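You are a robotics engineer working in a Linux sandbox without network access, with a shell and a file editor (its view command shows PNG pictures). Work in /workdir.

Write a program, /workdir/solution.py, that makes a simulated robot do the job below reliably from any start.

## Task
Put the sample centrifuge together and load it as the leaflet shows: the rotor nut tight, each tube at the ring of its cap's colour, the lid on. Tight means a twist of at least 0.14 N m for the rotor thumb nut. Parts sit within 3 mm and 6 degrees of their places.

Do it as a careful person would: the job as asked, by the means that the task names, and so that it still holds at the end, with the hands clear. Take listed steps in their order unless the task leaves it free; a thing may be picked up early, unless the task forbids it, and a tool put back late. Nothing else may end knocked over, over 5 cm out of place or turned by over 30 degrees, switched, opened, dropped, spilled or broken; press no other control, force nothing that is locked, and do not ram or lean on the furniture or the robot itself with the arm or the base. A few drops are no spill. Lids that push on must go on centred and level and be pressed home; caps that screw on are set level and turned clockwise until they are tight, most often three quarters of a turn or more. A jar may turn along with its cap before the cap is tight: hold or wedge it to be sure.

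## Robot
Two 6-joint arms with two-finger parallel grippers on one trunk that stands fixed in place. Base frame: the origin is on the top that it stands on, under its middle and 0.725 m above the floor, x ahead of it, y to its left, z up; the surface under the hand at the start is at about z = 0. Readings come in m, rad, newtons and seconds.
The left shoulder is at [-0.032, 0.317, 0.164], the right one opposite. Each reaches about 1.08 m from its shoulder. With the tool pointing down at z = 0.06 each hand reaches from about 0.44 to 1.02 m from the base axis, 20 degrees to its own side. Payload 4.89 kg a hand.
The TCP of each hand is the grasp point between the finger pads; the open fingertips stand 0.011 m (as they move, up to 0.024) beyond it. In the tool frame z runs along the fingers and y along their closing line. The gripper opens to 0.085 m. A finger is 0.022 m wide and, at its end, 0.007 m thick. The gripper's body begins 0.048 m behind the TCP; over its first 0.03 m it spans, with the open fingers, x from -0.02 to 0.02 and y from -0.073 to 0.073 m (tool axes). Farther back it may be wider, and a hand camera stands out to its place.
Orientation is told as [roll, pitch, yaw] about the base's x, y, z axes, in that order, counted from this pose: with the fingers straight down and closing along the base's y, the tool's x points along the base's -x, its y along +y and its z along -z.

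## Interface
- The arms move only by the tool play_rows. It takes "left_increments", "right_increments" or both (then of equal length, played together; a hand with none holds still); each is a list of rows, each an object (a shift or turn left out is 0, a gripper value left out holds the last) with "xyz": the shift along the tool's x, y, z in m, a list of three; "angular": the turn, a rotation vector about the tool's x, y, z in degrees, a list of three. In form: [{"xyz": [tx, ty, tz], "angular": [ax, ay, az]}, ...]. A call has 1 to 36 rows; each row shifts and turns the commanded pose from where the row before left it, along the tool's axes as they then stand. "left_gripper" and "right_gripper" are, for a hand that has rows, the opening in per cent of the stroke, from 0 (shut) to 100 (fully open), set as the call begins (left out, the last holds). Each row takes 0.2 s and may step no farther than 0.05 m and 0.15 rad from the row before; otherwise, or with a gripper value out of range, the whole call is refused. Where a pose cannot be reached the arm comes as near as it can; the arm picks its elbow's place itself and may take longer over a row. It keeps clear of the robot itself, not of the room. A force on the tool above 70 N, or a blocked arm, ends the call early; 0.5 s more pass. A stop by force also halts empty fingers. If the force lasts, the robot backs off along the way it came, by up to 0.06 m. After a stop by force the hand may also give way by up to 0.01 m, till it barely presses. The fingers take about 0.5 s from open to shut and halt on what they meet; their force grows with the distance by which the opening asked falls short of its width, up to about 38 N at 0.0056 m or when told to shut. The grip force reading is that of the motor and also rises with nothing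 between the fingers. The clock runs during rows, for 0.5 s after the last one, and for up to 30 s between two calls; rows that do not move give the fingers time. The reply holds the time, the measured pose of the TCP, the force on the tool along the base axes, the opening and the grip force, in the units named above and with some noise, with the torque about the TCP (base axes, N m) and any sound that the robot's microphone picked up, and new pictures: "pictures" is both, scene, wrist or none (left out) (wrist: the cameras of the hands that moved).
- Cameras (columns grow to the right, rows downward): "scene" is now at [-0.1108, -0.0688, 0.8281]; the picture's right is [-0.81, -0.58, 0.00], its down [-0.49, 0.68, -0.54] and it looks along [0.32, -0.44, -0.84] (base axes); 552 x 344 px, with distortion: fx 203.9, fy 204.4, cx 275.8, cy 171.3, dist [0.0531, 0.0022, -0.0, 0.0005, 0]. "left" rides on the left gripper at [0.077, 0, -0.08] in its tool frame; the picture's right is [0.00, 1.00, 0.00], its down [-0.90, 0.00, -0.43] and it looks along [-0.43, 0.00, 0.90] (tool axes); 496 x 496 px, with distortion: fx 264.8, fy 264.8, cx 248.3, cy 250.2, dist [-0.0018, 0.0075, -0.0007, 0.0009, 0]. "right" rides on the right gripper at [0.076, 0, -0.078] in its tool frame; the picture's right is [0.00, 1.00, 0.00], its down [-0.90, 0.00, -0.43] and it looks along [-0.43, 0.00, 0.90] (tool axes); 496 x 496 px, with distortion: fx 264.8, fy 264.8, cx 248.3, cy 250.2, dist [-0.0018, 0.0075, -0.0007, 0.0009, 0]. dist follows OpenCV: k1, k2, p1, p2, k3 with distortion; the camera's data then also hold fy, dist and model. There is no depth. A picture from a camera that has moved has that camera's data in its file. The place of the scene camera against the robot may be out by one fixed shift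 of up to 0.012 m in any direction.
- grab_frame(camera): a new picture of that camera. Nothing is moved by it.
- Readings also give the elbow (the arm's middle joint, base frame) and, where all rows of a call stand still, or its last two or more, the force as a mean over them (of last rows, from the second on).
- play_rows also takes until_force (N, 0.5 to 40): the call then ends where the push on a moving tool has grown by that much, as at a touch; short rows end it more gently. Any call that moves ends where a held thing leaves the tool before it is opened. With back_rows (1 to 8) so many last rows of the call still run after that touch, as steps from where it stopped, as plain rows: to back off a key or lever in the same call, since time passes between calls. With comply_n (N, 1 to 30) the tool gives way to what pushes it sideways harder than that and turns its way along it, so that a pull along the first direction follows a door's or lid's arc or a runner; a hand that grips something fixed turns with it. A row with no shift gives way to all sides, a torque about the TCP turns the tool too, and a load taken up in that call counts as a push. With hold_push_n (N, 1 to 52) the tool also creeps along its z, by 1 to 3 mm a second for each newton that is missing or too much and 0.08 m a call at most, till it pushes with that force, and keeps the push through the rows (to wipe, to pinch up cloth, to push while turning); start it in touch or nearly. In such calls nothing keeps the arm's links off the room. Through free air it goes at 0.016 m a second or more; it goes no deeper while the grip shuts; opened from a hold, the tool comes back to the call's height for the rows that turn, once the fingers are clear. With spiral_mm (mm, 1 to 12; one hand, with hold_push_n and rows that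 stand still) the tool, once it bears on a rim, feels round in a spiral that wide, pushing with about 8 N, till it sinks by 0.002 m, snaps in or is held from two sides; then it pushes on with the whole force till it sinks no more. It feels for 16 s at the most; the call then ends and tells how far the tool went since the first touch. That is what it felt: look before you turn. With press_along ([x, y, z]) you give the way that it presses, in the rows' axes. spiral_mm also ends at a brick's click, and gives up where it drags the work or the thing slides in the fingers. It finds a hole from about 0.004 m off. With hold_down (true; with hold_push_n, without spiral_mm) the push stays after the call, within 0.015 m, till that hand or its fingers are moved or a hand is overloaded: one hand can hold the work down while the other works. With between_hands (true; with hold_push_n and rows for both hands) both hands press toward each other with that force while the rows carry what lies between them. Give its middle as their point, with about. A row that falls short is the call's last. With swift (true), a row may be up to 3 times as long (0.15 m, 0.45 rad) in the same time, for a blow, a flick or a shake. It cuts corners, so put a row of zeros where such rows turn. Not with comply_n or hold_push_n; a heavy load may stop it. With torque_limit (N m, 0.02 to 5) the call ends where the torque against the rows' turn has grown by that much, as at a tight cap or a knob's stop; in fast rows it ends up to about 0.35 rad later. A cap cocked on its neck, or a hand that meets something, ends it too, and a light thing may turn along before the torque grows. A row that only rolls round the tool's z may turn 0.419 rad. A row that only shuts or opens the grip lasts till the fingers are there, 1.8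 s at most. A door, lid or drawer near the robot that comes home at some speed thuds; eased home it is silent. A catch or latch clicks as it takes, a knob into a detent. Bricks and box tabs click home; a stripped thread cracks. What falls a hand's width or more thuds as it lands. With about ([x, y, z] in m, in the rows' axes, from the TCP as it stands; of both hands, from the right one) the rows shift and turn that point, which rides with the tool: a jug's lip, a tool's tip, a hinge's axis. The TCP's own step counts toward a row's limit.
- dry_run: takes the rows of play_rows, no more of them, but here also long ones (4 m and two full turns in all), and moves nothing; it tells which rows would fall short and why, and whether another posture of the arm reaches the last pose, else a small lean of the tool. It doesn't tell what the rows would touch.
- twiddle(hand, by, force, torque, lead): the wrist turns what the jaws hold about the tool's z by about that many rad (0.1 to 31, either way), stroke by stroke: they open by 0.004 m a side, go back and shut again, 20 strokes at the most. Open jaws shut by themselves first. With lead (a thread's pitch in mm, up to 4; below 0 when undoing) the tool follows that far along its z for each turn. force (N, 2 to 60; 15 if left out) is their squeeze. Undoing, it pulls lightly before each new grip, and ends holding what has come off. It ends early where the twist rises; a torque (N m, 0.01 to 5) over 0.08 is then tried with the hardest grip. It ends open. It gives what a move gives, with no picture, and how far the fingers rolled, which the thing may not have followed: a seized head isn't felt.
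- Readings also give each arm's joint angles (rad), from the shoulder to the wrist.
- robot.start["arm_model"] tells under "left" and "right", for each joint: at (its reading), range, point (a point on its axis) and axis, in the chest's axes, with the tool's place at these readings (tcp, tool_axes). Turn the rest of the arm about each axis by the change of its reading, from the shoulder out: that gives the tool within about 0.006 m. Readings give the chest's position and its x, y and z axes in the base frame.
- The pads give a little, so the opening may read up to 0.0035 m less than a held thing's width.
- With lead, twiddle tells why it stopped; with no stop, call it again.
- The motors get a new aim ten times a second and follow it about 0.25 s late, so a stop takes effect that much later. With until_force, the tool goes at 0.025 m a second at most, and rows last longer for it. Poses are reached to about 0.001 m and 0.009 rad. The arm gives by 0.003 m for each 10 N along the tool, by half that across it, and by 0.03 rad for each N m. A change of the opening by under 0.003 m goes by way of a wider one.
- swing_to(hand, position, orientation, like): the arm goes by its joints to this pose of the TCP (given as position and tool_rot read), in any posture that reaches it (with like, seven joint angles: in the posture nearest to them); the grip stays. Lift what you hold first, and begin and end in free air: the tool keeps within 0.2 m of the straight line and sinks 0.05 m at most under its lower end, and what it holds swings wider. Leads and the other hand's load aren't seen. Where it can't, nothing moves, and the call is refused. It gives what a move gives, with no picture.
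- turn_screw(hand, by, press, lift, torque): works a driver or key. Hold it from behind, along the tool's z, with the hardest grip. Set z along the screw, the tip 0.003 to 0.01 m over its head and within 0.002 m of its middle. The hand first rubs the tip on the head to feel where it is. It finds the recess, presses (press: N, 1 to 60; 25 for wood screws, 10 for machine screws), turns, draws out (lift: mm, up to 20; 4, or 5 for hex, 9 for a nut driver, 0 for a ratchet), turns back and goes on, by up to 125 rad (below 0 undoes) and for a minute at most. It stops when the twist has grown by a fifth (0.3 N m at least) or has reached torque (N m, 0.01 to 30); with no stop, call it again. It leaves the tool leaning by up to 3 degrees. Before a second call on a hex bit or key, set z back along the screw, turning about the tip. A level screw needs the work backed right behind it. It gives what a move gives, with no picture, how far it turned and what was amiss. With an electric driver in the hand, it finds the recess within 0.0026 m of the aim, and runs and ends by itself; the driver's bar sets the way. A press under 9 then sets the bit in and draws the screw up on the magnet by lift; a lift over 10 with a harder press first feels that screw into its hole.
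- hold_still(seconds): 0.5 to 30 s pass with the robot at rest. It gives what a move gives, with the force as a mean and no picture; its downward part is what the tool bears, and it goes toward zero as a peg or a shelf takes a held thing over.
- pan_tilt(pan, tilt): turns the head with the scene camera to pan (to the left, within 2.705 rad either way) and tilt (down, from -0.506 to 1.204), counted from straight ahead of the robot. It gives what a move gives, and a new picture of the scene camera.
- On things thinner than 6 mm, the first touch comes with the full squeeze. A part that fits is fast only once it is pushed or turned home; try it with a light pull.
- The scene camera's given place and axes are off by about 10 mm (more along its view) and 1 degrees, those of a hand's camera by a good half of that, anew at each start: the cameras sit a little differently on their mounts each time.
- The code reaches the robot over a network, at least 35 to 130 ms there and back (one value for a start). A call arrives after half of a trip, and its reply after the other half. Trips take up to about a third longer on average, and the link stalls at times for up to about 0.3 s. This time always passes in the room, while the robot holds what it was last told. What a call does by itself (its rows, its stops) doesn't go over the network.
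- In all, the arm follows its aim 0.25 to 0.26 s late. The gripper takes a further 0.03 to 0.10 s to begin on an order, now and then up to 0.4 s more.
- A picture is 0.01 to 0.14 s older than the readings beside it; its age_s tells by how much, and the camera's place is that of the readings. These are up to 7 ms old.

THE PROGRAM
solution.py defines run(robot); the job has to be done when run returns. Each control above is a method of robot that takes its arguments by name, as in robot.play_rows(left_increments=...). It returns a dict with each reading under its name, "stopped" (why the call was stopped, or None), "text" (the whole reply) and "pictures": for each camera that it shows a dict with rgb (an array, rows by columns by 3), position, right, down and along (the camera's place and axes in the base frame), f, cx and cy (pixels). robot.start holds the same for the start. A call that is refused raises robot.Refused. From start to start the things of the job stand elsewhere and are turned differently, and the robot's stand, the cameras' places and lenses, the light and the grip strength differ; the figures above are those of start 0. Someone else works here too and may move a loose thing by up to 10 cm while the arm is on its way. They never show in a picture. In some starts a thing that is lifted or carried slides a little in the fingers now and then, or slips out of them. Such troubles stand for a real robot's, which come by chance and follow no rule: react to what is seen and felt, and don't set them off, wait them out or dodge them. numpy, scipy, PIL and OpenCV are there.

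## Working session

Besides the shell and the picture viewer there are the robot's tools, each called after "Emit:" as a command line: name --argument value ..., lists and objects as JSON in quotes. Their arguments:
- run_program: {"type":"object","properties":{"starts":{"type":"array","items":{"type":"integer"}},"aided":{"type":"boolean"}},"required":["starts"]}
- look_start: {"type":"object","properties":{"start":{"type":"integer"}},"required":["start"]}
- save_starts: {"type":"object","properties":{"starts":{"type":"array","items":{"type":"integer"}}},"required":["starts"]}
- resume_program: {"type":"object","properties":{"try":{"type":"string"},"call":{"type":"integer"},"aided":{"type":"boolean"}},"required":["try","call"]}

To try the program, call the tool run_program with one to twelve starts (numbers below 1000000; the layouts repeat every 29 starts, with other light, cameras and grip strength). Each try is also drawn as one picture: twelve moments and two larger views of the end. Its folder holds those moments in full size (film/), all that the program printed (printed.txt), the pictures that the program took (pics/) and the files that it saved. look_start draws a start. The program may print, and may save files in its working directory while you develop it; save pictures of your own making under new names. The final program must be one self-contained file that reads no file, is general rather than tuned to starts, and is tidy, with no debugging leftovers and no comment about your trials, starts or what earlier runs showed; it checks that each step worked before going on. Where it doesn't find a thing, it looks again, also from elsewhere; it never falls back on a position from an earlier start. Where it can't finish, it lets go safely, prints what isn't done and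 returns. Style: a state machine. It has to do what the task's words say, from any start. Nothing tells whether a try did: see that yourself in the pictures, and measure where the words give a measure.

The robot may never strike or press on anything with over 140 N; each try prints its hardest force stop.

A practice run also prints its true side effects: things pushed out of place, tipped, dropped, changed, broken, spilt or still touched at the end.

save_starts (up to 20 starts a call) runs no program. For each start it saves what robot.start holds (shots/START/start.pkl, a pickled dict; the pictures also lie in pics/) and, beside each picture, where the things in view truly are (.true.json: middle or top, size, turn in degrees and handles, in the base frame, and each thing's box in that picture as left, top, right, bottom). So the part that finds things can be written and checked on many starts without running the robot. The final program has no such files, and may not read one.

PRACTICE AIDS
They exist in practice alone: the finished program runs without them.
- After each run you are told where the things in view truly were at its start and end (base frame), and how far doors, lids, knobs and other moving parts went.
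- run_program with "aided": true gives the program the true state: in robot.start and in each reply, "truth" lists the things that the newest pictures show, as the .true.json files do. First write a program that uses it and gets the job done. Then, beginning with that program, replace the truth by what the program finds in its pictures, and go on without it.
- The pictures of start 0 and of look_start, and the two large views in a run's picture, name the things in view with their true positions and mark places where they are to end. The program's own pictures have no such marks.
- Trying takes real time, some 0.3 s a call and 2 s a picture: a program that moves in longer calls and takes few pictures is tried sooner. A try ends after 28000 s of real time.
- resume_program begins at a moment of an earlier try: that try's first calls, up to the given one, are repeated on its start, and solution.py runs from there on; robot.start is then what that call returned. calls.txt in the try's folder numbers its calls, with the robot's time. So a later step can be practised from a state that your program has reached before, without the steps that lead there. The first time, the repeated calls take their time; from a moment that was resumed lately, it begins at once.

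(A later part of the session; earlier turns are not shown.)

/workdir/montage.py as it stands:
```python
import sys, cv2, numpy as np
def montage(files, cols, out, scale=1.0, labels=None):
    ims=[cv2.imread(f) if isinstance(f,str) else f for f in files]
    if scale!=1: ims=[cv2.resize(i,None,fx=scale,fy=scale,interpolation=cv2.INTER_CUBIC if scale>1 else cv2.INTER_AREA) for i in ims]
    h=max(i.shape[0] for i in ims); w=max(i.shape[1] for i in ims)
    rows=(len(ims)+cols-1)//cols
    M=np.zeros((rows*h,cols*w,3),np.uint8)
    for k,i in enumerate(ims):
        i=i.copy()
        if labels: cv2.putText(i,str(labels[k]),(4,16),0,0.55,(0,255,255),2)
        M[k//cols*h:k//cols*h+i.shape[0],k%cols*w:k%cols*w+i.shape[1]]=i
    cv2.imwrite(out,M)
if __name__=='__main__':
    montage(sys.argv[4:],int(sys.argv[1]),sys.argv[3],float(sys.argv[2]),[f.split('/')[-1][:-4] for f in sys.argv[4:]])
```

View /workdir/m.png

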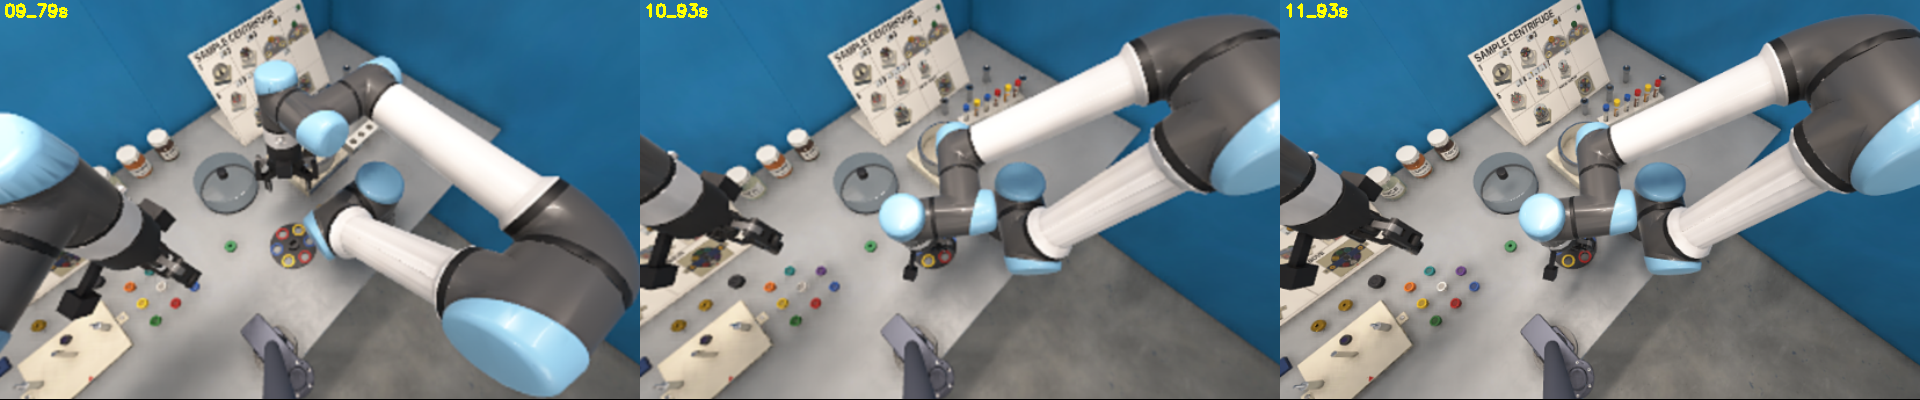

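```bash
cd /workdir && ls && ls src dev runs && cat src/a_head.py src/b_arm.py src/c_view.py
```

```text
dev
m.png
m2.png
montage.py
pics
runs
shots
solution.py
src
start0
dev:
fit0.py
lib.py
load.py
m1.py
m2.py
m3.py
m4.py
m5.py
m6.py
m7.py
m8.py
m_left2.npy
m_right2.npy
t1.py
t2.py
view.py

runs:
002_start1
004_start2
005_start2
006_start2
007_start2
008_start0
008_start17
009_start1
009_start11
009_start13
009_start19
009_start20
009_start21
009_start22
009_start23
009_start3
009_start4
009_start5
009_start9

src:
a_head.py
b_arm.py
c_view.py
d_room.py
f_scout.py
"""Assemble and load the sample centrifuge with two arms.

The leaflet's order is rotor, clamp washer, thumb nut, six buckets, six tubes, lid.
A state machine (class Job) takes each part through find, grip, carry, fit and check.
All places come from the hand cameras, whose mounts are calibrated on the rotor first.
Lengths are in metres, angles in radians.
"""
import itertools
import math
from dataclasses import dataclass, field
from enum import Enum, auto
from typing import NamedTuple

import cv2
import numpy as np
from scipy.ndimage import map_coordinates, maximum_filter
from scipy.optimize import least_squares
from scipy.spatial.transform import Rotation

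HANDS = ("left", "right")
UP = np.array([0.0, 0.0, 1.0])


# ---------------------------------------------------------------- poses and arms

STROKE = 0.085
TIP = 0.0235                                    # fingertips beyond the TCP, when half shut or less
LENS = np.array([0.077, 0.0, -0.08])            # hand camera in the tool frame


class Pose(NamedTuple):
    """A tool pose with a level closing line; a positive pitch brings the camera on top."""
    p: np.ndarray
    yaw: float = 0.0
    pitch: float = 0.0

    @property
    def axes(self):
        cy, sy = math.cos(self.yaw), math.sin(self.yaw)
        cp, sp = math.cos(self.pitch), math.sin(self.pitch)
        return np.array([[-cy * cp, -sy, -cy * sp], [-sy * cp, cy, -sy * sp], [sp, 0.0, -cp]])

    def shifted(self, by):
        return self._replace(p=self.p + by)

    def at_height(self, z):
        return self._replace(p=point(self.p, z))


def point(xy, z):
    return np.array([xy[0], xy[1], z], float)


def heading(angle):
    return np.array([math.cos(angle), math.sin(angle), 0.0])


def bearing(vector):
    return math.atan2(vector[1], vector[0])


def wrap(angle, period=2 * math.pi):
    return (angle + period / 2) % period - period / 2


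def apart(a, b):
    """Level distance between two points."""
    return math.hypot(a[0] - b[0], a[1] - b[1])


def chain(start, end, radius, count):
    """Balls (x, y, z, radius) strung along a line."""
    balls = np.empty((count, 4))
    balls[:, :3] = start + np.linspace(0, 1, count)[:, None] * np.subtract(end, start)
    balls[:, 3] = radius
    return balls


def ball_gap(a, b):
    """The smallest gap between two sets of balls."""
    distance = np.linalg.norm(a[:, None, :3] - b[None, :, :3], axis=2)
    return float((distance - a[:, None, 3] - b[None, :, 3]).min())


def placed(balls, pose):
    """Balls given in the tool frame, in the base frame."""
    return np.column_stack([balls[:, :3] @ pose.axes.T + pose.p, balls[:, 3]])


class Body(NamedTuple):
    """An arm in one pose, as balls."""
    shoulder: np.ndarray
    links: np.ndarray
    hand: np.ndarray
    fingers: np.ndarray
    roll: float

    @property
    def balls(self):
        return np.vstack(self[:4])


class Arm:
    """Inverse kinematics of one arm in its elbow-up posture. The two arms mirror each other."""
    SHOULDER_Z, UPPER, FORE, OFFSET, WRIST, TOOL = 0.164, 0.425, 0.392, 0.134, 0.1, 0.242
    HAND = np.array([[0, 0, -0.115, 0.042], [0, 0, -0.155, 0.042], [0, 0, -0.2, 0.042],
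                     [0.082, 0, -0.097, 0.027], [0.055, 0, -0.12, 0.018], [-0.04, 0, -0.095, 0.021],
                     [0, 0, -0.07, 0.024], [0, 0.04, -0.068, 0.023], [0, -0.04, -0.068, 0.023]])

    def __init__(self, name, model):
        self.side = 1.0 if name == "right" else -1.0
        self.foot = point(model["point"][0], 0.0)
        self.column = chain(self.foot + 0.03 * UP, self.foot + 0.183 * UP, 0.062, 4)

    def azimuth(self, pose):
        """Bearing and distance of the wrist from the arm's own axis."""
        wrist = pose.p - self.TOOL * pose.axes[:, 2] - self.foot
        return bearing(wrist), math.hypot(wrist[0], wrist[1])

    def body(self, pose, opening=STROKE):
        """The arm's balls in this pose, or None if the joints do not allow it."""
        axes = pose.axes
        along = axes[:, 2]
        wrist = pose.p - self.TOOL * along
        direction, radius = self.azimuth(pose)
        if radius < self.OFFSET + 0.015:
            return None
        ahead = heading(direction - self.side * math.asin(self.OFFSET / radius))
        aside = self.side * np.array([-ahead[1], ahead[0], 0.0])
        pitching = math.hypot(along @ ahead, along[2])
        if pitching < 0.35 or along[2] > 0.05:
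            return None
        stub = (-along[2] * ahead + (along @ ahead) * UP) / pitching
        hub = self.foot + self.SHOULDER_Z * UP
        knuckle = wrist - self.WRIST * stub
        out, up = (knuckle - hub) @ ahead, knuckle[2] - self.SHOULDER_Z
        span = math.hypot(out, up)
        if not 0.159 < span < 0.795:
            return None
        fold = math.acos((self.UPPER ** 2 + span ** 2 - self.FORE ** 2) / (2 * self.UPPER * span))
        lean = math.atan2(out, up) - fold
        roll = math.atan2(stub @ axes[:, 1], -stub @ axes[:, 0])
        if lean < -1.55 or abs(roll) > 2.9:
            return None
        elbow = hub + self.UPPER * (math.sin(lean) * ahead + math.cos(lean) * UP)
        shoulder = np.vstack([chain(hub + 0.04 * aside, hub + 0.158 * aside, 0.061, 4),
                              chain(hub + 0.138 * aside, elbow + 0.138 * aside, 0.052, 10)])
        links = np.vstack([chain(elbow + 0.027 * aside, elbow + 0.147 * aside, 0.058, 4),
                           chain(elbow + 0.007 * aside, knuckle - 0.127 * aside, 0.041, 10),
                           chain(knuckle - 0.147 * aside, knuckle, 0.042, 4),
                           chain(knuckle, wrist + 0.01 * stub, 0.043, 3),
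                           chain(wrist, wrist - 0.025 * along, 0.043, 2)])
        half = opening / 2
        finger = np.array([[0, half + 0.003, TIP - 0.008, 0.01], [0, half + 0.005, 0, 0.012],
                           [0, half + 0.01, -0.02, 0.015], [0, half + 0.013, -0.042, 0.02]])
        fingers = np.vstack([finger, finger * [1, -1, 1, 1]])
        return Body(shoulder, links, placed(self.HAND, pose), placed(fingers, pose), roll)

    def self_gap(self, body):
        """Gap between the hand or wrist and this arm's own column and upper arm."""
        outer = np.vstack([body.links[-5:], body.hand, body.fingers])
        return ball_gap(outer, np.vstack([self.column, body.shoulder]))

    def sweep(self, start, end):
        """Poses from start to end that swing round the arm's axis instead of cutting across it."""
        ends = []
        for pose in (start, end):
            direction, radius = self.azimuth(pose)
            direction = wrap(direction)
            plane = direction - self.side * math.asin(min(1.0, self.OFFSET / radius))
            yaw = plane + wrap(pose.yaw - plane)
            ends.append(np.array([direction, radius, pose.p[2], yaw, pose.pitch]))
        change = np.abs(ends[1] - ends[0])
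        length = math.hypot(change[0] * max(ends[0][1], ends[1][1]), *change[1:3])
        count = math.ceil(max((length + self.TOOL * (change[4] + change[3] * abs(end.pitch))) / 0.04,
                              math.hypot(*change[3:]) / 0.13, 1))
        poses = []
        for direction, radius, z, yaw, pitch in np.linspace(*ends, count + 1)[1:]:
            tool = self.TOOL * Pose(UP, yaw, pitch).axes[:, 2]
            poses.append(Pose(point(self.foot + radius * heading(direction) + tool, z), yaw, pitch))
        return poses


# ---------------------------------------------------------------- pictures

class View:
    """A picture and its camera. mount is the camera's shift and turn from its given place."""

    def __init__(self, picture, mount=None, tool=None, opening=STROKE):
        self.picture, self.tool, self.opening = picture, tool, opening
        u, _, vt = np.linalg.svd(np.column_stack([picture[k] for k in ("right", "down", "along")]))
        self.given = u @ vt
        self.rgb = self.balanced(np.asarray(picture["rgb"], np.float32))
        self.remount(np.zeros(6) if mount is None else mount)

    @staticmethod
    def balanced(rgb):
        """The picture without its colour cast, the plain grey of the bench being about 1."""
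        pixels = rgb[::4, ::4].reshape(-1, 3)
        high, low = pixels.max(1), pixels.min(1)
        grey = pixels[(high > 50) & (high < 250) & (low > 0.68 * high)]
        if len(grey) < 100:
            return rgb / 128
        level = grey.mean(1, keepdims=True)
        return (rgb / (np.median(grey / level, axis=0) * np.median(level))).astype(np.float32)

    def camera(self, mount):
        return (self.picture["position"] + self.given @ mount[:3],
                self.given @ Rotation.from_rotvec(mount[3:]).as_matrix())

    def remount(self, mount):
        self.eye, self.axes = self.camera(mount)
        self.open_to_view = self.without_gripper()

    def without_gripper(self):
        """Mask of the pixels that the hand's own fingers leave free."""
        mask = np.ones(self.rgb.shape[:2], np.uint8)
        mask[:4] = 0
        if self.tool is not None:
            origin, axes = self.tool
            half = self.opening / 2
            tip = TIP - 0.0125 * max(0.0, (self.opening - 0.03) / 0.055) ** 2
            pad = [(0.0115, half - 0.0005, tip + 0.001), (0.0115, half + 0.009, tip + 0.001),
                   (0.0115, half - 0.0005, tip - 0.04), (0.014, half + 0.024, tip - 0.04)]
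            knuckle = [(0.02, half - 0.002, tip - 0.042), (0.02, half + 0.028, tip - 0.042),
                       (0.02, 0.0, -0.06), (0.02, 0.08, -0.06)]
            palm = [(0.02, 0.0, -0.046), (0.02, 0.03, -0.046), (0.03, 0.0, -0.09), (0.03, 0.05, -0.09)]
            for part, side in itertools.product((pad, knuckle, palm), (1, -1)):
                corners = np.vstack([np.multiply(part, (x, side, 1)) for x in (1, -1)])
                pixels = self.project(corners @ axes.T + origin).astype(np.int32)
                cv2.fillConvexPoly(mask, cv2.convexHull(pixels), 0)
        return cv2.erode(mask, np.ones((5, 5), np.uint8), borderValue=0)

    def project(self, points, camera=None):
        """Pixels (column, row) of points of the base frame."""
        eye, axes = camera or (self.eye, self.axes)
        local = (points - eye) @ axes
        depth = np.maximum(local[..., 2], 0.2 * np.hypot(local[..., 0], local[..., 1]) + 1e-6)
        x, y = local[..., 0] / depth, local[..., 1] / depth
        picture = self.picture
        k1, k2, p1, p2, k3 = picture.get("dist", np.zeros(5))
        r2 = np.minimum(x * x + y * y, 4.0)
        gain = 1 + r2 * (k1 + r2 * (k2 + r2 * k3))
        column = picture["f"] * (x * gain + 2 * p1 * x * y + p2 * (r2 + 2 * x * x))
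        row = picture.get("fy", picture["f"]) * (y * gain + p1 * (r2 + 2 * y * y) + 2 * p2 * x * y)
        return np.stack([column + picture["cx"], row + picture["cy"]], axis=-1)

    def ground(self, pixel, z):
        """The point at height z that a pixel shows, neglecting the slight distortion."""
        picture = self.picture
        ray = self.axes @ [(pixel[0] - picture["cx"]) / picture["f"],
                           (pixel[1] - picture["cy"]) / picture["f"], 1.0]
        return self.eye + ray * (z - self.eye[2]) / min(ray[2], -1e-3)

    def free(self, pixels):
        """Whether these pixels lie in the picture and clear of the fingers."""
        rows, columns = self.open_to_view.shape
        column = np.clip(np.rint(pixels[..., 0]), 0, columns - 1).astype(int)
        row = np.clip(np.rint(pixels[..., 1]), 0, rows - 1).astype(int)
        return self.open_to_view[row, column] > 0

    def colours(self, points):
        """Colours at a two-dimensional array of points, and whether each is in view."""
        pixels = self.project(points).astype(np.float32)
        return cv2.remap(self.rgb, pixels[..., 0], pixels[..., 1], cv2.INTER_LINEAR), self.free(pixels)


def grid(xs, ys, z):
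    x, y = np.meshgrid(xs, ys, indexing="ij")
    return np.stack([x, y, np.full_like(x, z)], axis=-1)


def side_wall(views):
    """y of the wall at the bench's right end: where long runs of the wall's blue begin."""
    ys = np.arange(-0.3, -1.5, -0.004)
    points = grid(np.arange(-0.04, 0.66, 0.008), ys, 0.0)
    starts = []
    for view in views:
        rgb, seen = view.colours(points)
        blue = seen & (rgb[..., 0] < 0.4 * rgb[..., 2]) & (rgb[..., 2] > 0.12)
        long_run = np.lib.stride_tricks.sliding_window_view(blue, 14, axis=1).all(axis=2)
        found = ys[long_run.argmax(axis=1)[long_run.any(axis=1)]]
        if len(found) >= 8:
            starts.append(np.sort(found)[-6])
    return max(starts, default=None)
```

```bash
cd /workdir && cat src/d_room.py src/f_scout.py dev/t1.py dev/load.py
```

```text
# ---------------------------------------------------------------- the room and the moves through it

class Trouble(Exception):
    """A step did not work out."""


@dataclass(eq=False)
class Thing:
    """Something on the bench; for keeping clear of it, an upright cylinder."""
    kind: str
    xy: np.ndarray
    radius: float
    top: float
    score: float = 0.0
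    yaw: float = 0.0
    colour: str = ""


class Room:
    """What the arms must keep clear of."""
    BACK = 0.7          # the wall behind the bench
    CLUTTER = 0.045     # racks and small parts that are not mapped stay below this
    POLE = np.vstack([chain((0, 0, 0), (0, 0, 0.18), 0.05, 5), chain((0, 0, 0.2), (-0.05, 0, 0.9), 0.035, 14)])

    def __init__(self):
        self.wall = -0.5
        self.leaflet_foot = 0.42
        self.things = []

    def gap(self, balls, skip=()):
        """The smallest gap between the balls and the walls, the leaning leaflets and the things."""
        x, y, z, radius = balls.T
        slope = np.maximum((self.leaflet_foot - x) * 0.81 + z * 0.59, z - 0.27)
        gaps = [np.minimum(np.minimum(y - self.wall, self.BACK + 0.02 - x), slope)]
        for thing in self.things:
            if thing not in skip:
                side = np.hypot(x - thing.xy[0], y - thing.xy[1]) - thing.radius
                above = z - thing.top
                gaps.append(np.where((side > 0) & (above > 0), np.hypot(side, above), np.maximum(side, above)))
        return float((np.min(gaps, axis=0) - radius).min())


class Rig:
    """The robot with its newest readings, its commanded poses and safe moves."""
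    SAFE = 0.015        # the least gap that a planned pose may leave

    def __init__(self, robot, room):
        self.robot, self.room = robot, room
        self.readings = dict(robot.start)
        self.arms = {hand: Arm(hand, robot.start["arm_model"][hand]) for hand in HANDS}
        self.aim = {hand: self.frame(hand) for hand in HANDS}
        self.mounts = {hand: np.zeros(6) for hand in HANDS}
        self.loads = {hand: np.empty((0, 4)) for hand in HANDS}
        self.rests = {hand: self.rest_poses(self.arms[hand]) for hand in HANDS}

    @staticmethod
    def other(hand):
        return HANDS[hand == "left"]

    @staticmethod
    def rest_poses(arm):
        """Poses high over the bench, to wait in or to pass through, each with its balls."""
        rests = []
        for angle, radius, z in itertools.product(np.radians(np.arange(-150, 151, 15)),
                                                  (0.3, 0.42, 0.55), (0.36, 0.5, 0.62)):
            pose = Pose(point(arm.foot + radius * heading(angle), z), angle)
            body = arm.body(pose)
            if body and pose.p[0] > -0.2:
                rests.append((pose, body.balls))
        return rests

    # readings

    def frame(self, hand):
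        turn = Rotation.from_euler("xyz", self.readings[f"{hand}_tool_rot"]).as_matrix()
        return np.array(self.readings[f"{hand}_position"], float), turn @ Pose(UP).axes

    def pose(self, hand):
        _, pitch, yaw = self.readings[f"{hand}_tool_rot"]
        return Pose(np.array(self.readings[f"{hand}_position"], float), yaw, pitch)

    def width(self, hand):
        return self.readings[f"{hand}_width"]

    def force(self, hand):
        return np.array(self.readings[f"{hand}_force"], float)

    def balls(self, hand):
        """The balls of an arm as it stands, with its load."""
        arm, pose = self.arms[hand], self.pose(hand)
        body = arm.body(pose, self.width(hand))
        return np.vstack([arm.column, body.balls if body else placed(arm.HAND, pose),
                          placed(self.loads[hand], pose)])

    def view_of(self, hand, reply):
        return View(reply["pictures"][hand], self.mounts[hand], self.frame(hand), self.width(hand))

    # plain moves

    def call(self, control, hand, **arguments):
        """Run a control; after a stop the commanded pose is the measured one."""
        reply = getattr(self.robot, control)(**arguments)
        self.readings.update(reply)
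        if reply["stopped"] or control != "play_rows" or {"hold_push_n", "comply_n"} & set(arguments):
            self.aim[hand] = self.frame(hand)
        return reply

    def play(self, hand, poses, opening=None, rest=0, **options):
        """Play one row to each pose, then rest for some rows. Returns the last reply."""
        position, axes = self.aim[hand]
        steps = []
        for pose in poses:
            turn = Rotation.from_matrix(axes.T @ pose.axes).as_rotvec()
            shift = axes.T @ (pose.p - position)
            position, axes = pose.p, pose.axes
            steps.append(({"xyz": shift.tolist(), "angular": np.degrees(turn).tolist()}, (position, axes)))
        steps += [({}, (position, axes))] * rest
        if opening is not None:
            options[f"{hand}_gripper"] = float(np.clip(100 * opening / STROKE, 0, 100))
        pictures = options.pop("pictures", "none")
        while True:
            batch, steps = steps[:36], steps[36:]
            self.aim[hand] = batch[-1][1]
            options[f"{hand}_increments"] = [row for row, _ in batch]
            reply = self.call("play_rows", hand, pictures="none" if steps else pictures, **options)
            if reply["stopped"] or not steps:
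                return reply

    def line(self, hand, goal, step=0.03):
        """Poses along the straight line from the commanded pose to the goal."""
        position, axes = self.aim[hand]
        yaw = math.atan2(-axes[0, 1], axes[1, 1])
        start = np.array([*position, yaw, math.atan2(axes[2, 0], -axes[2, 2])])
        end = np.array([*goal.p, yaw + wrap(goal.yaw - yaw), goal.pitch])
        count = math.ceil(max(np.linalg.norm(goal.p - position) / step, np.linalg.norm((end - start)[3:]) / 0.1, 1))
        return [Pose(row[:3], *row[3:]) for row in np.linspace(start, end, count + 1)[1:]]

    def slide(self, hand, goal, step=0.03, **options):
        return self.play(hand, self.line(hand, goal, step), **options)

    def look(self, hand, opening=None):
        """A picture of the hand's camera, with the arm at rest."""
        return self.view_of(hand, self.play(hand, [], opening, rest=2, pictures="wrist"))

    # planned moves

    def gap(self, hand, pose, opening=STROKE, load=None, skip=(), low=False, others=None):
        """The smallest gap that this pose leaves. With low, the fingers and load may near the bench."""
        arm = self.arms[hand]
        body = arm.body(pose, opening)
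        if body is None:
            return -1.0
        ends = np.vstack([body.fingers, placed(self.loads[hand] if load is None else load, pose)])
        rest = np.vstack(body[:3])
        balls = np.vstack([rest, ends])
        high = rest if low else balls
        if others is None:
            others = self.arms[self.other(hand)].column
        return min(self.room.gap(rest), self.room.gap(ends, skip) + 0.01 * low,
                   float((high[:, 2] - high[:, 3]).min()) - Room.CLUTTER + self.SAFE,
                   arm.self_gap(body) - 0.01, ball_gap(balls, np.vstack([others, Room.POLE])) - 0.012)

    def route(self, hand, goal, opening, others):
        """Poses to the goal that leave no smaller gap than is safe, or than its two ends do."""
        arm, start = self.arms[hand], self.pose(hand)

        def gap(pose):
            return self.gap(hand, pose, opening, others=others)

        def lifted(pose, z):
            return pose.at_height(max(pose.p[2], z))

        need = min(0.03, gap(start) - 0.002, gap(goal) - 0.002)
        detours = sorted((pose for pose, _ in self.rests[hand]),
                         key=lambda via: np.linalg.norm(via.p - start.p) + np.linalg.norm(via.p - goal.p))
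        plans = [[]] + [[lifted(start, z), lifted(goal, z)] for z in (0.2, 0.25, 0.3, 0.36, 0.44)]
        plans += [[lifted(start, 0.3), via, lifted(goal, 0.3)] for via in detours[:60]]
        for least in (need, min(need, 0.008)):
            for plan in plans:
                stops = [start, *plan, goal]
                path = [pose for a, b in zip(stops, stops[1:]) for pose in arm.sweep(a, b)]
                if all(gap(pose) >= least for pose in path):
                    return path
        return None

    def rest_clear_of(self, hand, balls):
        """Rest poses of a hand that are clear of the room and of these balls, nearest first."""
        here = self.pose(hand).p
        for pose, own in sorted(self.rests[hand], key=lambda rest: np.linalg.norm(rest[0].p - here)):
            if ball_gap(own, balls) > 0.045 and self.gap(hand, pose) > 0.025:
                yield pose

    def swept(self, hand, poses, opening=STROKE):
        bodies = [self.arms[hand].body(pose, opening) for pose in poses]
        return np.vstack([self.arms[hand].column] + [body.balls for body in bodies if body]
                         + [placed(self.loads[hand], pose) for pose in poses])

    def make_way(self, hand, poses, opening=STROKE):
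        """Move the other arm, if it is in the way of these poses. Returns whether they are free."""
        other, needed = self.other(hand), self.swept(hand, poses, opening)
        if ball_gap(self.balls(other)[len(self.arms[other].column):], needed) > 0.035:
            return True
        for pose in itertools.islice(self.rest_clear_of(other, np.vstack([needed, self.balls(hand)])), 6):
            path = self.route(other, pose, self.width(other), self.balls(hand))
            if path:
                self.follow(other, path)
                return True
        return False

    def follow(self, hand, path, opening=None, **options):
        reply = self.play(hand, self.line(hand, path[0], 0.045) + path[1:], opening, **options)
        if reply["stopped"] or np.linalg.norm(self.pose(hand).p - path[-1].p) > 0.01:
            self.aim[hand] = self.frame(hand)
            raise Trouble(f"the {hand} arm did not arrive: {reply['stopped'] or 'it fell short'}")
        return reply

    def travel(self, hand, goal, opening=None, then=(), **options):
        """Go to a pose through free air; the other arm first makes way, also for the poses that follow."""
        other = self.other(hand)
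        width = self.width(hand) if opening is None else max(opening, self.width(hand))
        path = self.route(hand, goal, width, self.arms[other].column)
        if path is None:
            raise Trouble(f"no way for the {hand} arm")
        if not self.make_way(hand, [*path[::2], goal, *then], width):
            self.step_aside(hand, [goal, *then], width)
            path = self.route(hand, goal, width, self.balls(other))
            if path is None:
                raise Trouble(f"the {other} arm is in the way")
        return self.follow(hand, path, opening, **options)

    def step_aside(self, hand, poses, opening):
        """Draw this arm back so that the other one can get out of the way of these poses."""
        if self.make_way(hand, poses, opening):
            return
        others = self.balls(self.other(hand))
        homes = sorted(self.rest_clear_of(hand, others), key=lambda pose: self.arms[hand].side * pose.p[1])
        for home in [pose for pose in homes if pose.p[0] > 0.25][:10]:
            path = self.route(hand, home, opening, others)
            if path:
                self.follow(hand, path)
                break
        if not self.make_way(hand, poses, opening):
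            raise Trouble(f"the {self.other(hand)} arm cannot make way")

    def look_from(self, hand, pose, opening=None, then=()):
        reply = self.travel(hand, pose, opening, then, rest=2, pictures="wrist")
        return self.view_of(hand, reply)


# ---------------------------------------------------------------- searching the bench

LENS_AXIS = np.array([-0.43, 0.0, 0.9026])
LENS_DOWN = np.array([-0.9026, 0.0, -0.43])


def aimed_at(target, distance, yaw, pitch):
    """The tool pose whose camera has the target in the middle of its picture."""
    pose = Pose(np.asarray(target, float), yaw, pitch)
    return pose.shifted(-pose.axes @ (LENS + distance * LENS_AXIS))


def hidden(eye, points, balls):
    """Which points lie behind one of the balls, as seen from the eye."""
    rays = points - eye
    length = np.linalg.norm(rays, axis=1, keepdims=True)
    centres = balls[:, :3] - eye
    along = np.clip((rays / length) @ centres.T, 0, length)
    square = (centres ** 2).sum(1) - 2 * along * ((rays / length) @ centres.T) + along ** 2
    return (square < balls[:, 3] ** 2).any(axis=1)


class Scout:
    """Picks the camera poses that show most of what has not been seen yet."""

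    def __init__(self, rig):
        self.rig = rig
        self.cells = grid(np.arange(0.02, 0.61, 0.02), np.arange(-1.2, 0.63, 0.02), 0.02).reshape(-1, 3)
        self.posts = []
        for hand, x, y, yaw in itertools.product(HANDS, (0.12, 0.22, 0.32, 0.42), np.arange(-1.0, 0.6, 0.1),
                                                 np.radians(np.arange(-180, 180, 45))):
            pose = Pose(np.array([x, y, 0.29]), yaw, 0.25)
            if rig.arms[hand].body(pose):
                self.posts.append((hand, pose, self.sight(pose)))

    def sight(self, pose):
        """How well each cell shows from this pose, from 0 to 1, if nothing is in between."""
        local = (self.cells - pose.p) @ pose.axes - LENS
        depth = np.maximum(local @ LENS_AXIS, 1e-3)
        across, down = np.abs(local[:, 1]) / depth, local @ LENS_DOWN / depth
        framed = (across < 0.82) & (down > -0.82) & ((down < 0.08) | (down < 0.5) & (across < 0.24))
        return (framed * np.clip((0.58 - np.linalg.norm(local, axis=1)) / 0.14, 0, 0.9)).astype(np.float32)

    def screens(self, hand, pose):
        """Balls for all that may hide the bench from this pose."""
        rig, arm = self.rig, self.rig.arms[hand]
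        tall = [[*thing.xy, thing.top / 2, thing.radius + 0.01] for thing in rig.room.things if thing.radius > 0.07]
        return np.vstack([arm.column, arm.body(pose).shoulder, rig.balls(rig.other(hand)), Room.POLE, *tall])

    def next_view(self, unseen, hands=HANDS):
        """Take the most telling picture and lower the cells' weights in unseen by what it showed."""
        rig = self.rig
        unseen[self.cells[:, 1] < rig.room.wall + 0.02] = 0
        choices = []
        for hand, pose, sight in sorted(self.posts, key=lambda post: -float(post[2] @ unseen)):
            if len(choices) >= 40:
                break
            if hand in hands and rig.gap(hand, pose) > 0.025:
                sight = sight * ~hidden(pose.p + pose.axes @ LENS, self.cells, self.screens(hand, pose))
                choices.append((float(sight @ unseen), hand, pose, sight))
        for _, hand, pose, sight in sorted(choices, key=lambda choice: -choice[0])[:8]:
            try:
                view = rig.look_from(hand, pose, STROKE)
            except Trouble:
                continue
            unseen *= 1 - sight
            return hand, view
        raise Trouble("no viewpoint can be reached")

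    def views_round(self, hand, target, count):
        """Reachable poses that show the target from directions as different as may be."""
        rig, choices = self.rig, []
        for yaw, pitch in itertools.product(np.radians(np.arange(-180, 180, 15)), (0.55, 0.2, -0.2)):
            for distance in (0.2, 0.25, 0.3):
                pose = aimed_at(target, distance, yaw, pitch)
                rim = target + 0.07 * np.array([heading(angle) for angle in range(6)])
                if (rig.gap(hand, pose) > 0.025
                        and not hidden(pose.p + pose.axes @ LENS, rim, self.own_screens(hand, pose)).any()):
                    choices.append((pose, 1 - 1.5 * (distance - 0.2)))
                    break
        chosen = []
        while choices and len(chosen) < count:
            def novelty(choice):
                turns = [math.hypot(wrap(choice[0].yaw - pose.yaw), 2 * (choice[0].pitch - pose.pitch))
                         for pose in chosen]
                return choice[1] * min(turns, default=abs(rig.arms[hand].body(choice[0]).roll))
            best = max(range(len(choices)), key=lambda index: novelty(choices[index]))
            chosen.append(choices.pop(best)[0])
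        return sorted(chosen, key=lambda pose: rig.arms[hand].body(pose).roll)

    def own_screens(self, hand, pose):
        arms = self.rig.arms
        return np.vstack([arms[hand].body(pose).shoulder, *(arm.column for arm in arms.values()), Room.POLE])

import pickle,time
def run(robot):
    room=Room(); rig=Rig(robot,room); st=robot.start
    w=side_wall([rig.view_of('right',st)])
    room.wall=w if w else side_wall([View(st['pictures']['scene'])])+0.03
    T={}; log=[]
    def note(tr):
        for t in tr:
            T[(t['name'],tuple(t['centre']))]=t
    orig=rig.view_of
    def view_of(hand,reply):
        v=orig(hand,reply); tr=reply.get('truth'); note(tr if isinstance(tr,list) else tr['things'])
        log.append((hand,reply['pictures'][hand],v.tool,v.opening,tr)); return v
    rig.view_of=view_of
    t0=time.process_time()
    sc=Scout(rig)
    unseen=(sc.cells[:,1]<room.wall+1.15).astype(np.float32)
    for k in range(8):
        t0=time.process_time()
        h,v=sc.next_view(unseen)
    dims={'rotor':(.066,.026),'dome lid':(.089,.1),'centrifuge base':(.12,.155),'steel bucket':(.014,.063)}
    for (n,c),t in T.items():
        if n in dims or 'capped' in n: room.things.append(Thing(n,np.array(c[:2]),*dims.get(n,(.01,.106))))
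    ro=[t for t in room.things if t.kind=='rotor'][0]
    if not any(t.kind=='centrifuge base' for t in room.things):
        room.things.append(Thing('b',np.array([.33,room.wall+.55]),.17,.155)); print('no base')
    for h in HANDS:
        for pose in sc.views_round(h,point(ro.xy,0.008),5):
            try: rig.look_from(h,pose)
            except Trouble as e: print('TROUBLE',e)
    pickle.dump((log,T,room.wall),open('log.pkl','wb'))
import pickle,glob,sys,os
for f in sorted(glob.glob('/workdir/src/[a-z]_*.py')): exec(compile(open(f).read(),f,'exec'))
sys.path.insert(0,'/workdir')
from montage import montage
np.set_printoptions(precision=4,suppress=True,linewidth=160)
def surveys():
    for f in sorted(glob.glob('/workdir/runs/00[89]_start*/log.pkl'),key=lambda f:int(f.split('start')[1].split('/')[0])):
        log,T,wall=pickle.load(open(f,'rb'))
        yield int(f.split('start')[1].split('/')[0]),[(h,View(p,None,tool,op)) for h,p,tool,op,tr in log],T,wall
def bgr(v): return np.clip((v.rgb if hasattr(v,'rgb') else v)[...,::-1]*128,0,255).astype(np.uint8)
```

```bash
cd /workdir && cat dev/fit0.py dev/view.py montage.py; nproc; free -g
```

```text
import sys; sys.path.insert(0,'/workdir/dev')
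from view import *
from scipy.spatial.transform import Rotation as Rot
from scipy.optimize import least_squares
from scipy.ndimage import map_coordinates, gaussian_filter
def cam(p,m):
    R=np.stack([p['right'],p['down'],p['along']],1); u,_,v=np.linalg.svd(R); R=u@v
    return p['position']+R@m[:3], R@Rot.from_rotvec(m[3:6]).as_matrix()
def proj(p,m,X):
    c,R=cam(p,m); q=(X-c)@R; x=q[:,0]/q[:,2]; y=q[:,1]/q[:,2]
    k1,k2,p1,p2,k3=p['dist']; r2=x*x+y*y; g=1+k1*r2+k2*r2*r2+k3*r2**3
    fs=1+(m[6] if len(m)>6 else 0)
    return np.stack([fs*p['f']*(x*g+2*p1*x*y+p2*(r2+2*x*x))+p['cx'],fs*p['fy']*(y*g+p1*(r2+2*y*y)+2*p2*x*y)+p['cy']],1)
def circ(x,y,z,r,n=36,a0=0,a1=2*np.pi):
    a=a0+(np.arange(n)+.5)/n*(a1-a0)
    return np.stack([x+r*np.cos(a),y+r*np.sin(a),z+0*a],1),np.stack([-np.sin(a),np.cos(a),0*a],1)
def edges(p,m,X,T,reach):
    u=proj(p,m,X); t=proj(p,m,X+1e-4*T)-u; t/=np.linalg.norm(t,axis=1)[:,None]; n=np.stack([-t[:,1],t[:,0]],1)
    s=np.arange(-reach-1,reach+1.01,.25)
    pts=u[:,None]+s[None,:,None]*n[:,None]
    if 'sm' not in p: p['sm']=gaussian_filter(p['rgb'].astype(float),(0.6,0.6,0))
    v=np.stack([map_coordinates(p['sm'][:,:,c],[pts[...,1],pts[...,0]],order=1,mode='nearest') for c in range(3)],-1)
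    g=np.linalg.norm(v[:,8:]-v[:,:-8],axis=2); ss=s[4:-4]
    k=g.argmax(1); i=np.arange(len(k)); ok=(k>1)&(k<g.shape[1]-2)&(g.max(1)>8)&(u.min(1)>5)&(u.max(1)<490)
    k=np.clip(k,2,g.shape[1]-3); a,b,c=g[i,k-2],g[i,k],g[i,k+2]
    d=ss[k]+0.5*np.clip((a-c)/(2*(a-2*b+c)-1e-9),-1,1)
    ok&=~((u[:,1]>285)&((u[:,0]<175)|(u[:,0]>335)|(u[:,1]>425)))
    return u+d[:,None]*n,n,ok
def solve(views,model,par,free,reaches=(8,5,3,2,2)):
    """model(par,view_name,p)->X,T ; par dict with 'm'"""
    keys=[(k,i) for k in free for i in range(np.size(par[k]))]
    def un(x):
        q={k:np.array(v,float,ndmin=1) for k,v in par.items()}
        for (k,i),v in zip(keys,x): q[k][i]=v
        return {k:(v if len(v)>1 else v[0]) for k,v in q.items()}
    x=np.array([np.atleast_1d(par[k])[i] for k,i in keys],float)
    for r in reaches:
        q=un(x); E={n:edges(p,q['m'],*model(q,n,p),r) for n,p in views.items()}
        def f(x):
            q=un(x); return np.concatenate([((proj(p,q['m'],model(q,n,p)[0])-E[n][0])*E[n][1]).sum(1)[E[n][2]] for n,p in views.items()])
        s=least_squares(f,x,loss='cauchy',f_scale=r/6,x_scale=1e-3); x=s.x
    print('n',len(s.fun),'mad',np.median(abs(s.fun)).round(3))
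    return un(x)
def draw(p,m,X,cx,cy,r,z):
    im=crop(p,cx,cy,r,z)
    for u in proj(p,m,X): cv2.circle(im,(int(round((u[0]-cx+r)*z*8)),int(round((u[1]-cy+r)*z*8))),8,(0,255,0),-1,cv2.LINE_AA,3)
    return im
def cat(L): return np.concatenate([l[0] for l in L]),np.concatenate([l[1] for l in L])
import pickle,cv2,numpy as np,sys
sys.path.insert(0,'/workdir')
from montage import montage
def load(run,n):
    d=pickle.load(open(f'/workdir/runs/{run}/{n}.pkl','rb'))
    return d,list(d['pictures'].values())[0]
def crop(p,cx,cy,r,z):
    im=p['rgb'][:,:,::-1]
    M=np.array([[z,0,-(cx-r)*z],[0,z,-(cy-r)*z]],float)
    return cv2.warpAffine(im,M,(int(2*r*z),int(2*r*z)),flags=cv2.INTER_CUBIC)
import sys, cv2, numpy as np
def montage(files, cols, out, scale=1.0, labels=None):
    ims=[cv2.imread(f) if isinstance(f,str) else f for f in files]
    if scale!=1: ims=[cv2.resize(i,None,fx=scale,fy=scale,interpolation=cv2.INTER_CUBIC if scale>1 else cv2.INTER_AREA) for i in ims]
    h=max(i.shape[0] for i in ims); w=max(i.shape[1] for i in ims)
    rows=(len(ims)+cols-1)//cols
    M=np.zeros((rows*h,cols*w,3),np.uint8)
    for k,i in enumerate(ims):
        i=i.copy()
        if labels: cv2.putText(i,str(labels[k]),(4,16),0,0.55,(0,255,255),2)
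        M[k//cols*h:k//cols*h+i.shape[0],k%cols*w:k%cols*w+i.shape[1]]=i
    cv2.imwrite(out,M)
if __name__=='__main__':
    montage(sys.argv[4:],int(sys.argv[1]),sys.argv[3],float(sys.argv[2]),[f.split('/')[-1][:-4] for f in sys.argv[4:]])
2
               total        used        free      shared  buff/cache   available
Mem:               3           0           3           0           0           3
Swap:              0           0           0
```

View /workdir/start0/pics/000_scene.png

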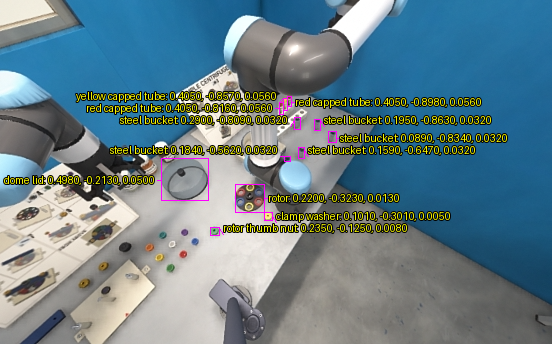

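Emit:
look_start --start 1

```text
time: 0.0
left_position: [0.561, -0.0153, 0.3331]
left_tool_rot: [0.0, 0.0, 0.0]
left_force: [0.6, -0.2, -0.1]
left_ft_torque: [-0.04, -0.01, -0.01]
left_width: 0.0851
left_grasp_force: 0.0
left_joint angles: [0.513, 0.382, 0.0, 1.147, 1.529, 1.571, 0.513]
left_elbow: [0.1951, 0.3347, 0.5576]
right_position: [0.3453, -0.8399, 0.4121]
right_tool_rot: [0.0, 0.0, 0.0]
right_force: [0.1, -0.9, 1.2]
right_ft_torque: [-0.02, -0.03, -0.03]
right_width: 0.085
right_grasp_force: 0.1
right_joint angles: [-1.243, 0.007, 0.0, 1.398, 1.405, 1.571, -1.243]
right_elbow: [0.0679, -0.4193, 0.5885]
chest position: [0.0, -0.0001, 0.164]
chest axes: [[1.0, 0.0004, 0.0], [-0.0004, 1.0, 0.0], [0.0, 0.0, 1.0]]
head pan, tilt: [-0.799, 1.066]
pictures: runs/010_start1/pics/000_scene.png, runs/010_start1/pics/000_right.png, runs/010_start1/pics/000_left.png
```

```bash
cd /workdir && ls runs/009_start1 runs/009_start1/film; cat runs/009_start1/calls.txt | cut -c1-220 | tail -22; cat runs/009_start1/printed.txt | tail; ls shots/1 shots/1/pics
```

```text
runs/009_start1:
calls.txt
film
film.png
log.pkl
pics
printed.txt
solution.py

runs/009_start1/film:
00_0s.png
01_7s.png
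02_22s.png
03_28s.png
04_35s.png
05_42s.png
06_57s.png
07_62s.png
08_74s.png
09_79s.png
10_93s.png
11_93s.png
3 15.6 s play_rows
4 17.3 s play_rows
5 22.1 s play_rows
6 27.5 s play_rows
7 31.3 s play_rows
8 35.4 s play_rows
9 42.0 s play_rows
10 46.9 s play_rows
11 49.8 s play_rows
12 52.5 s play_rows
13 53.7 s play_rows
14 56.8 s play_rows
15 60.6 s play_rows
16 61.9 s play_rows
17 66.4 s play_rows
18 74.2 s play_rows
19 76.3 s play_rows
20 79.4 s play_rows
21 80.7 s play_rows
22 84.9 s play_rows
23 88.8 s play_rows
24 92.5 s play_rows
no base
TROUBLE the right arm did not arrive: stopped in row 7 (right hand): the arm was blocked (upper arm on something outside); the commanded pose is now the measured one
TROUBLE the right arm did not arrive: stopped in row 2 (right hand): the arm was blocked (upper arm on something outside); the commanded pose is now the measured one
TROUBLE the right arm did not arrive: stopped in row 2 (right hand): the arm was blocked (upper arm on something outside); the commanded pose is now the measured one
shots/1:
pics
start.pkl

shots/1/pics:
000_left.json
000_left.png
000_left.true.json
000_right.json
000_right.png
000_right.true.json
000_scene.json
000_scene.png
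000_scene.true.json
```

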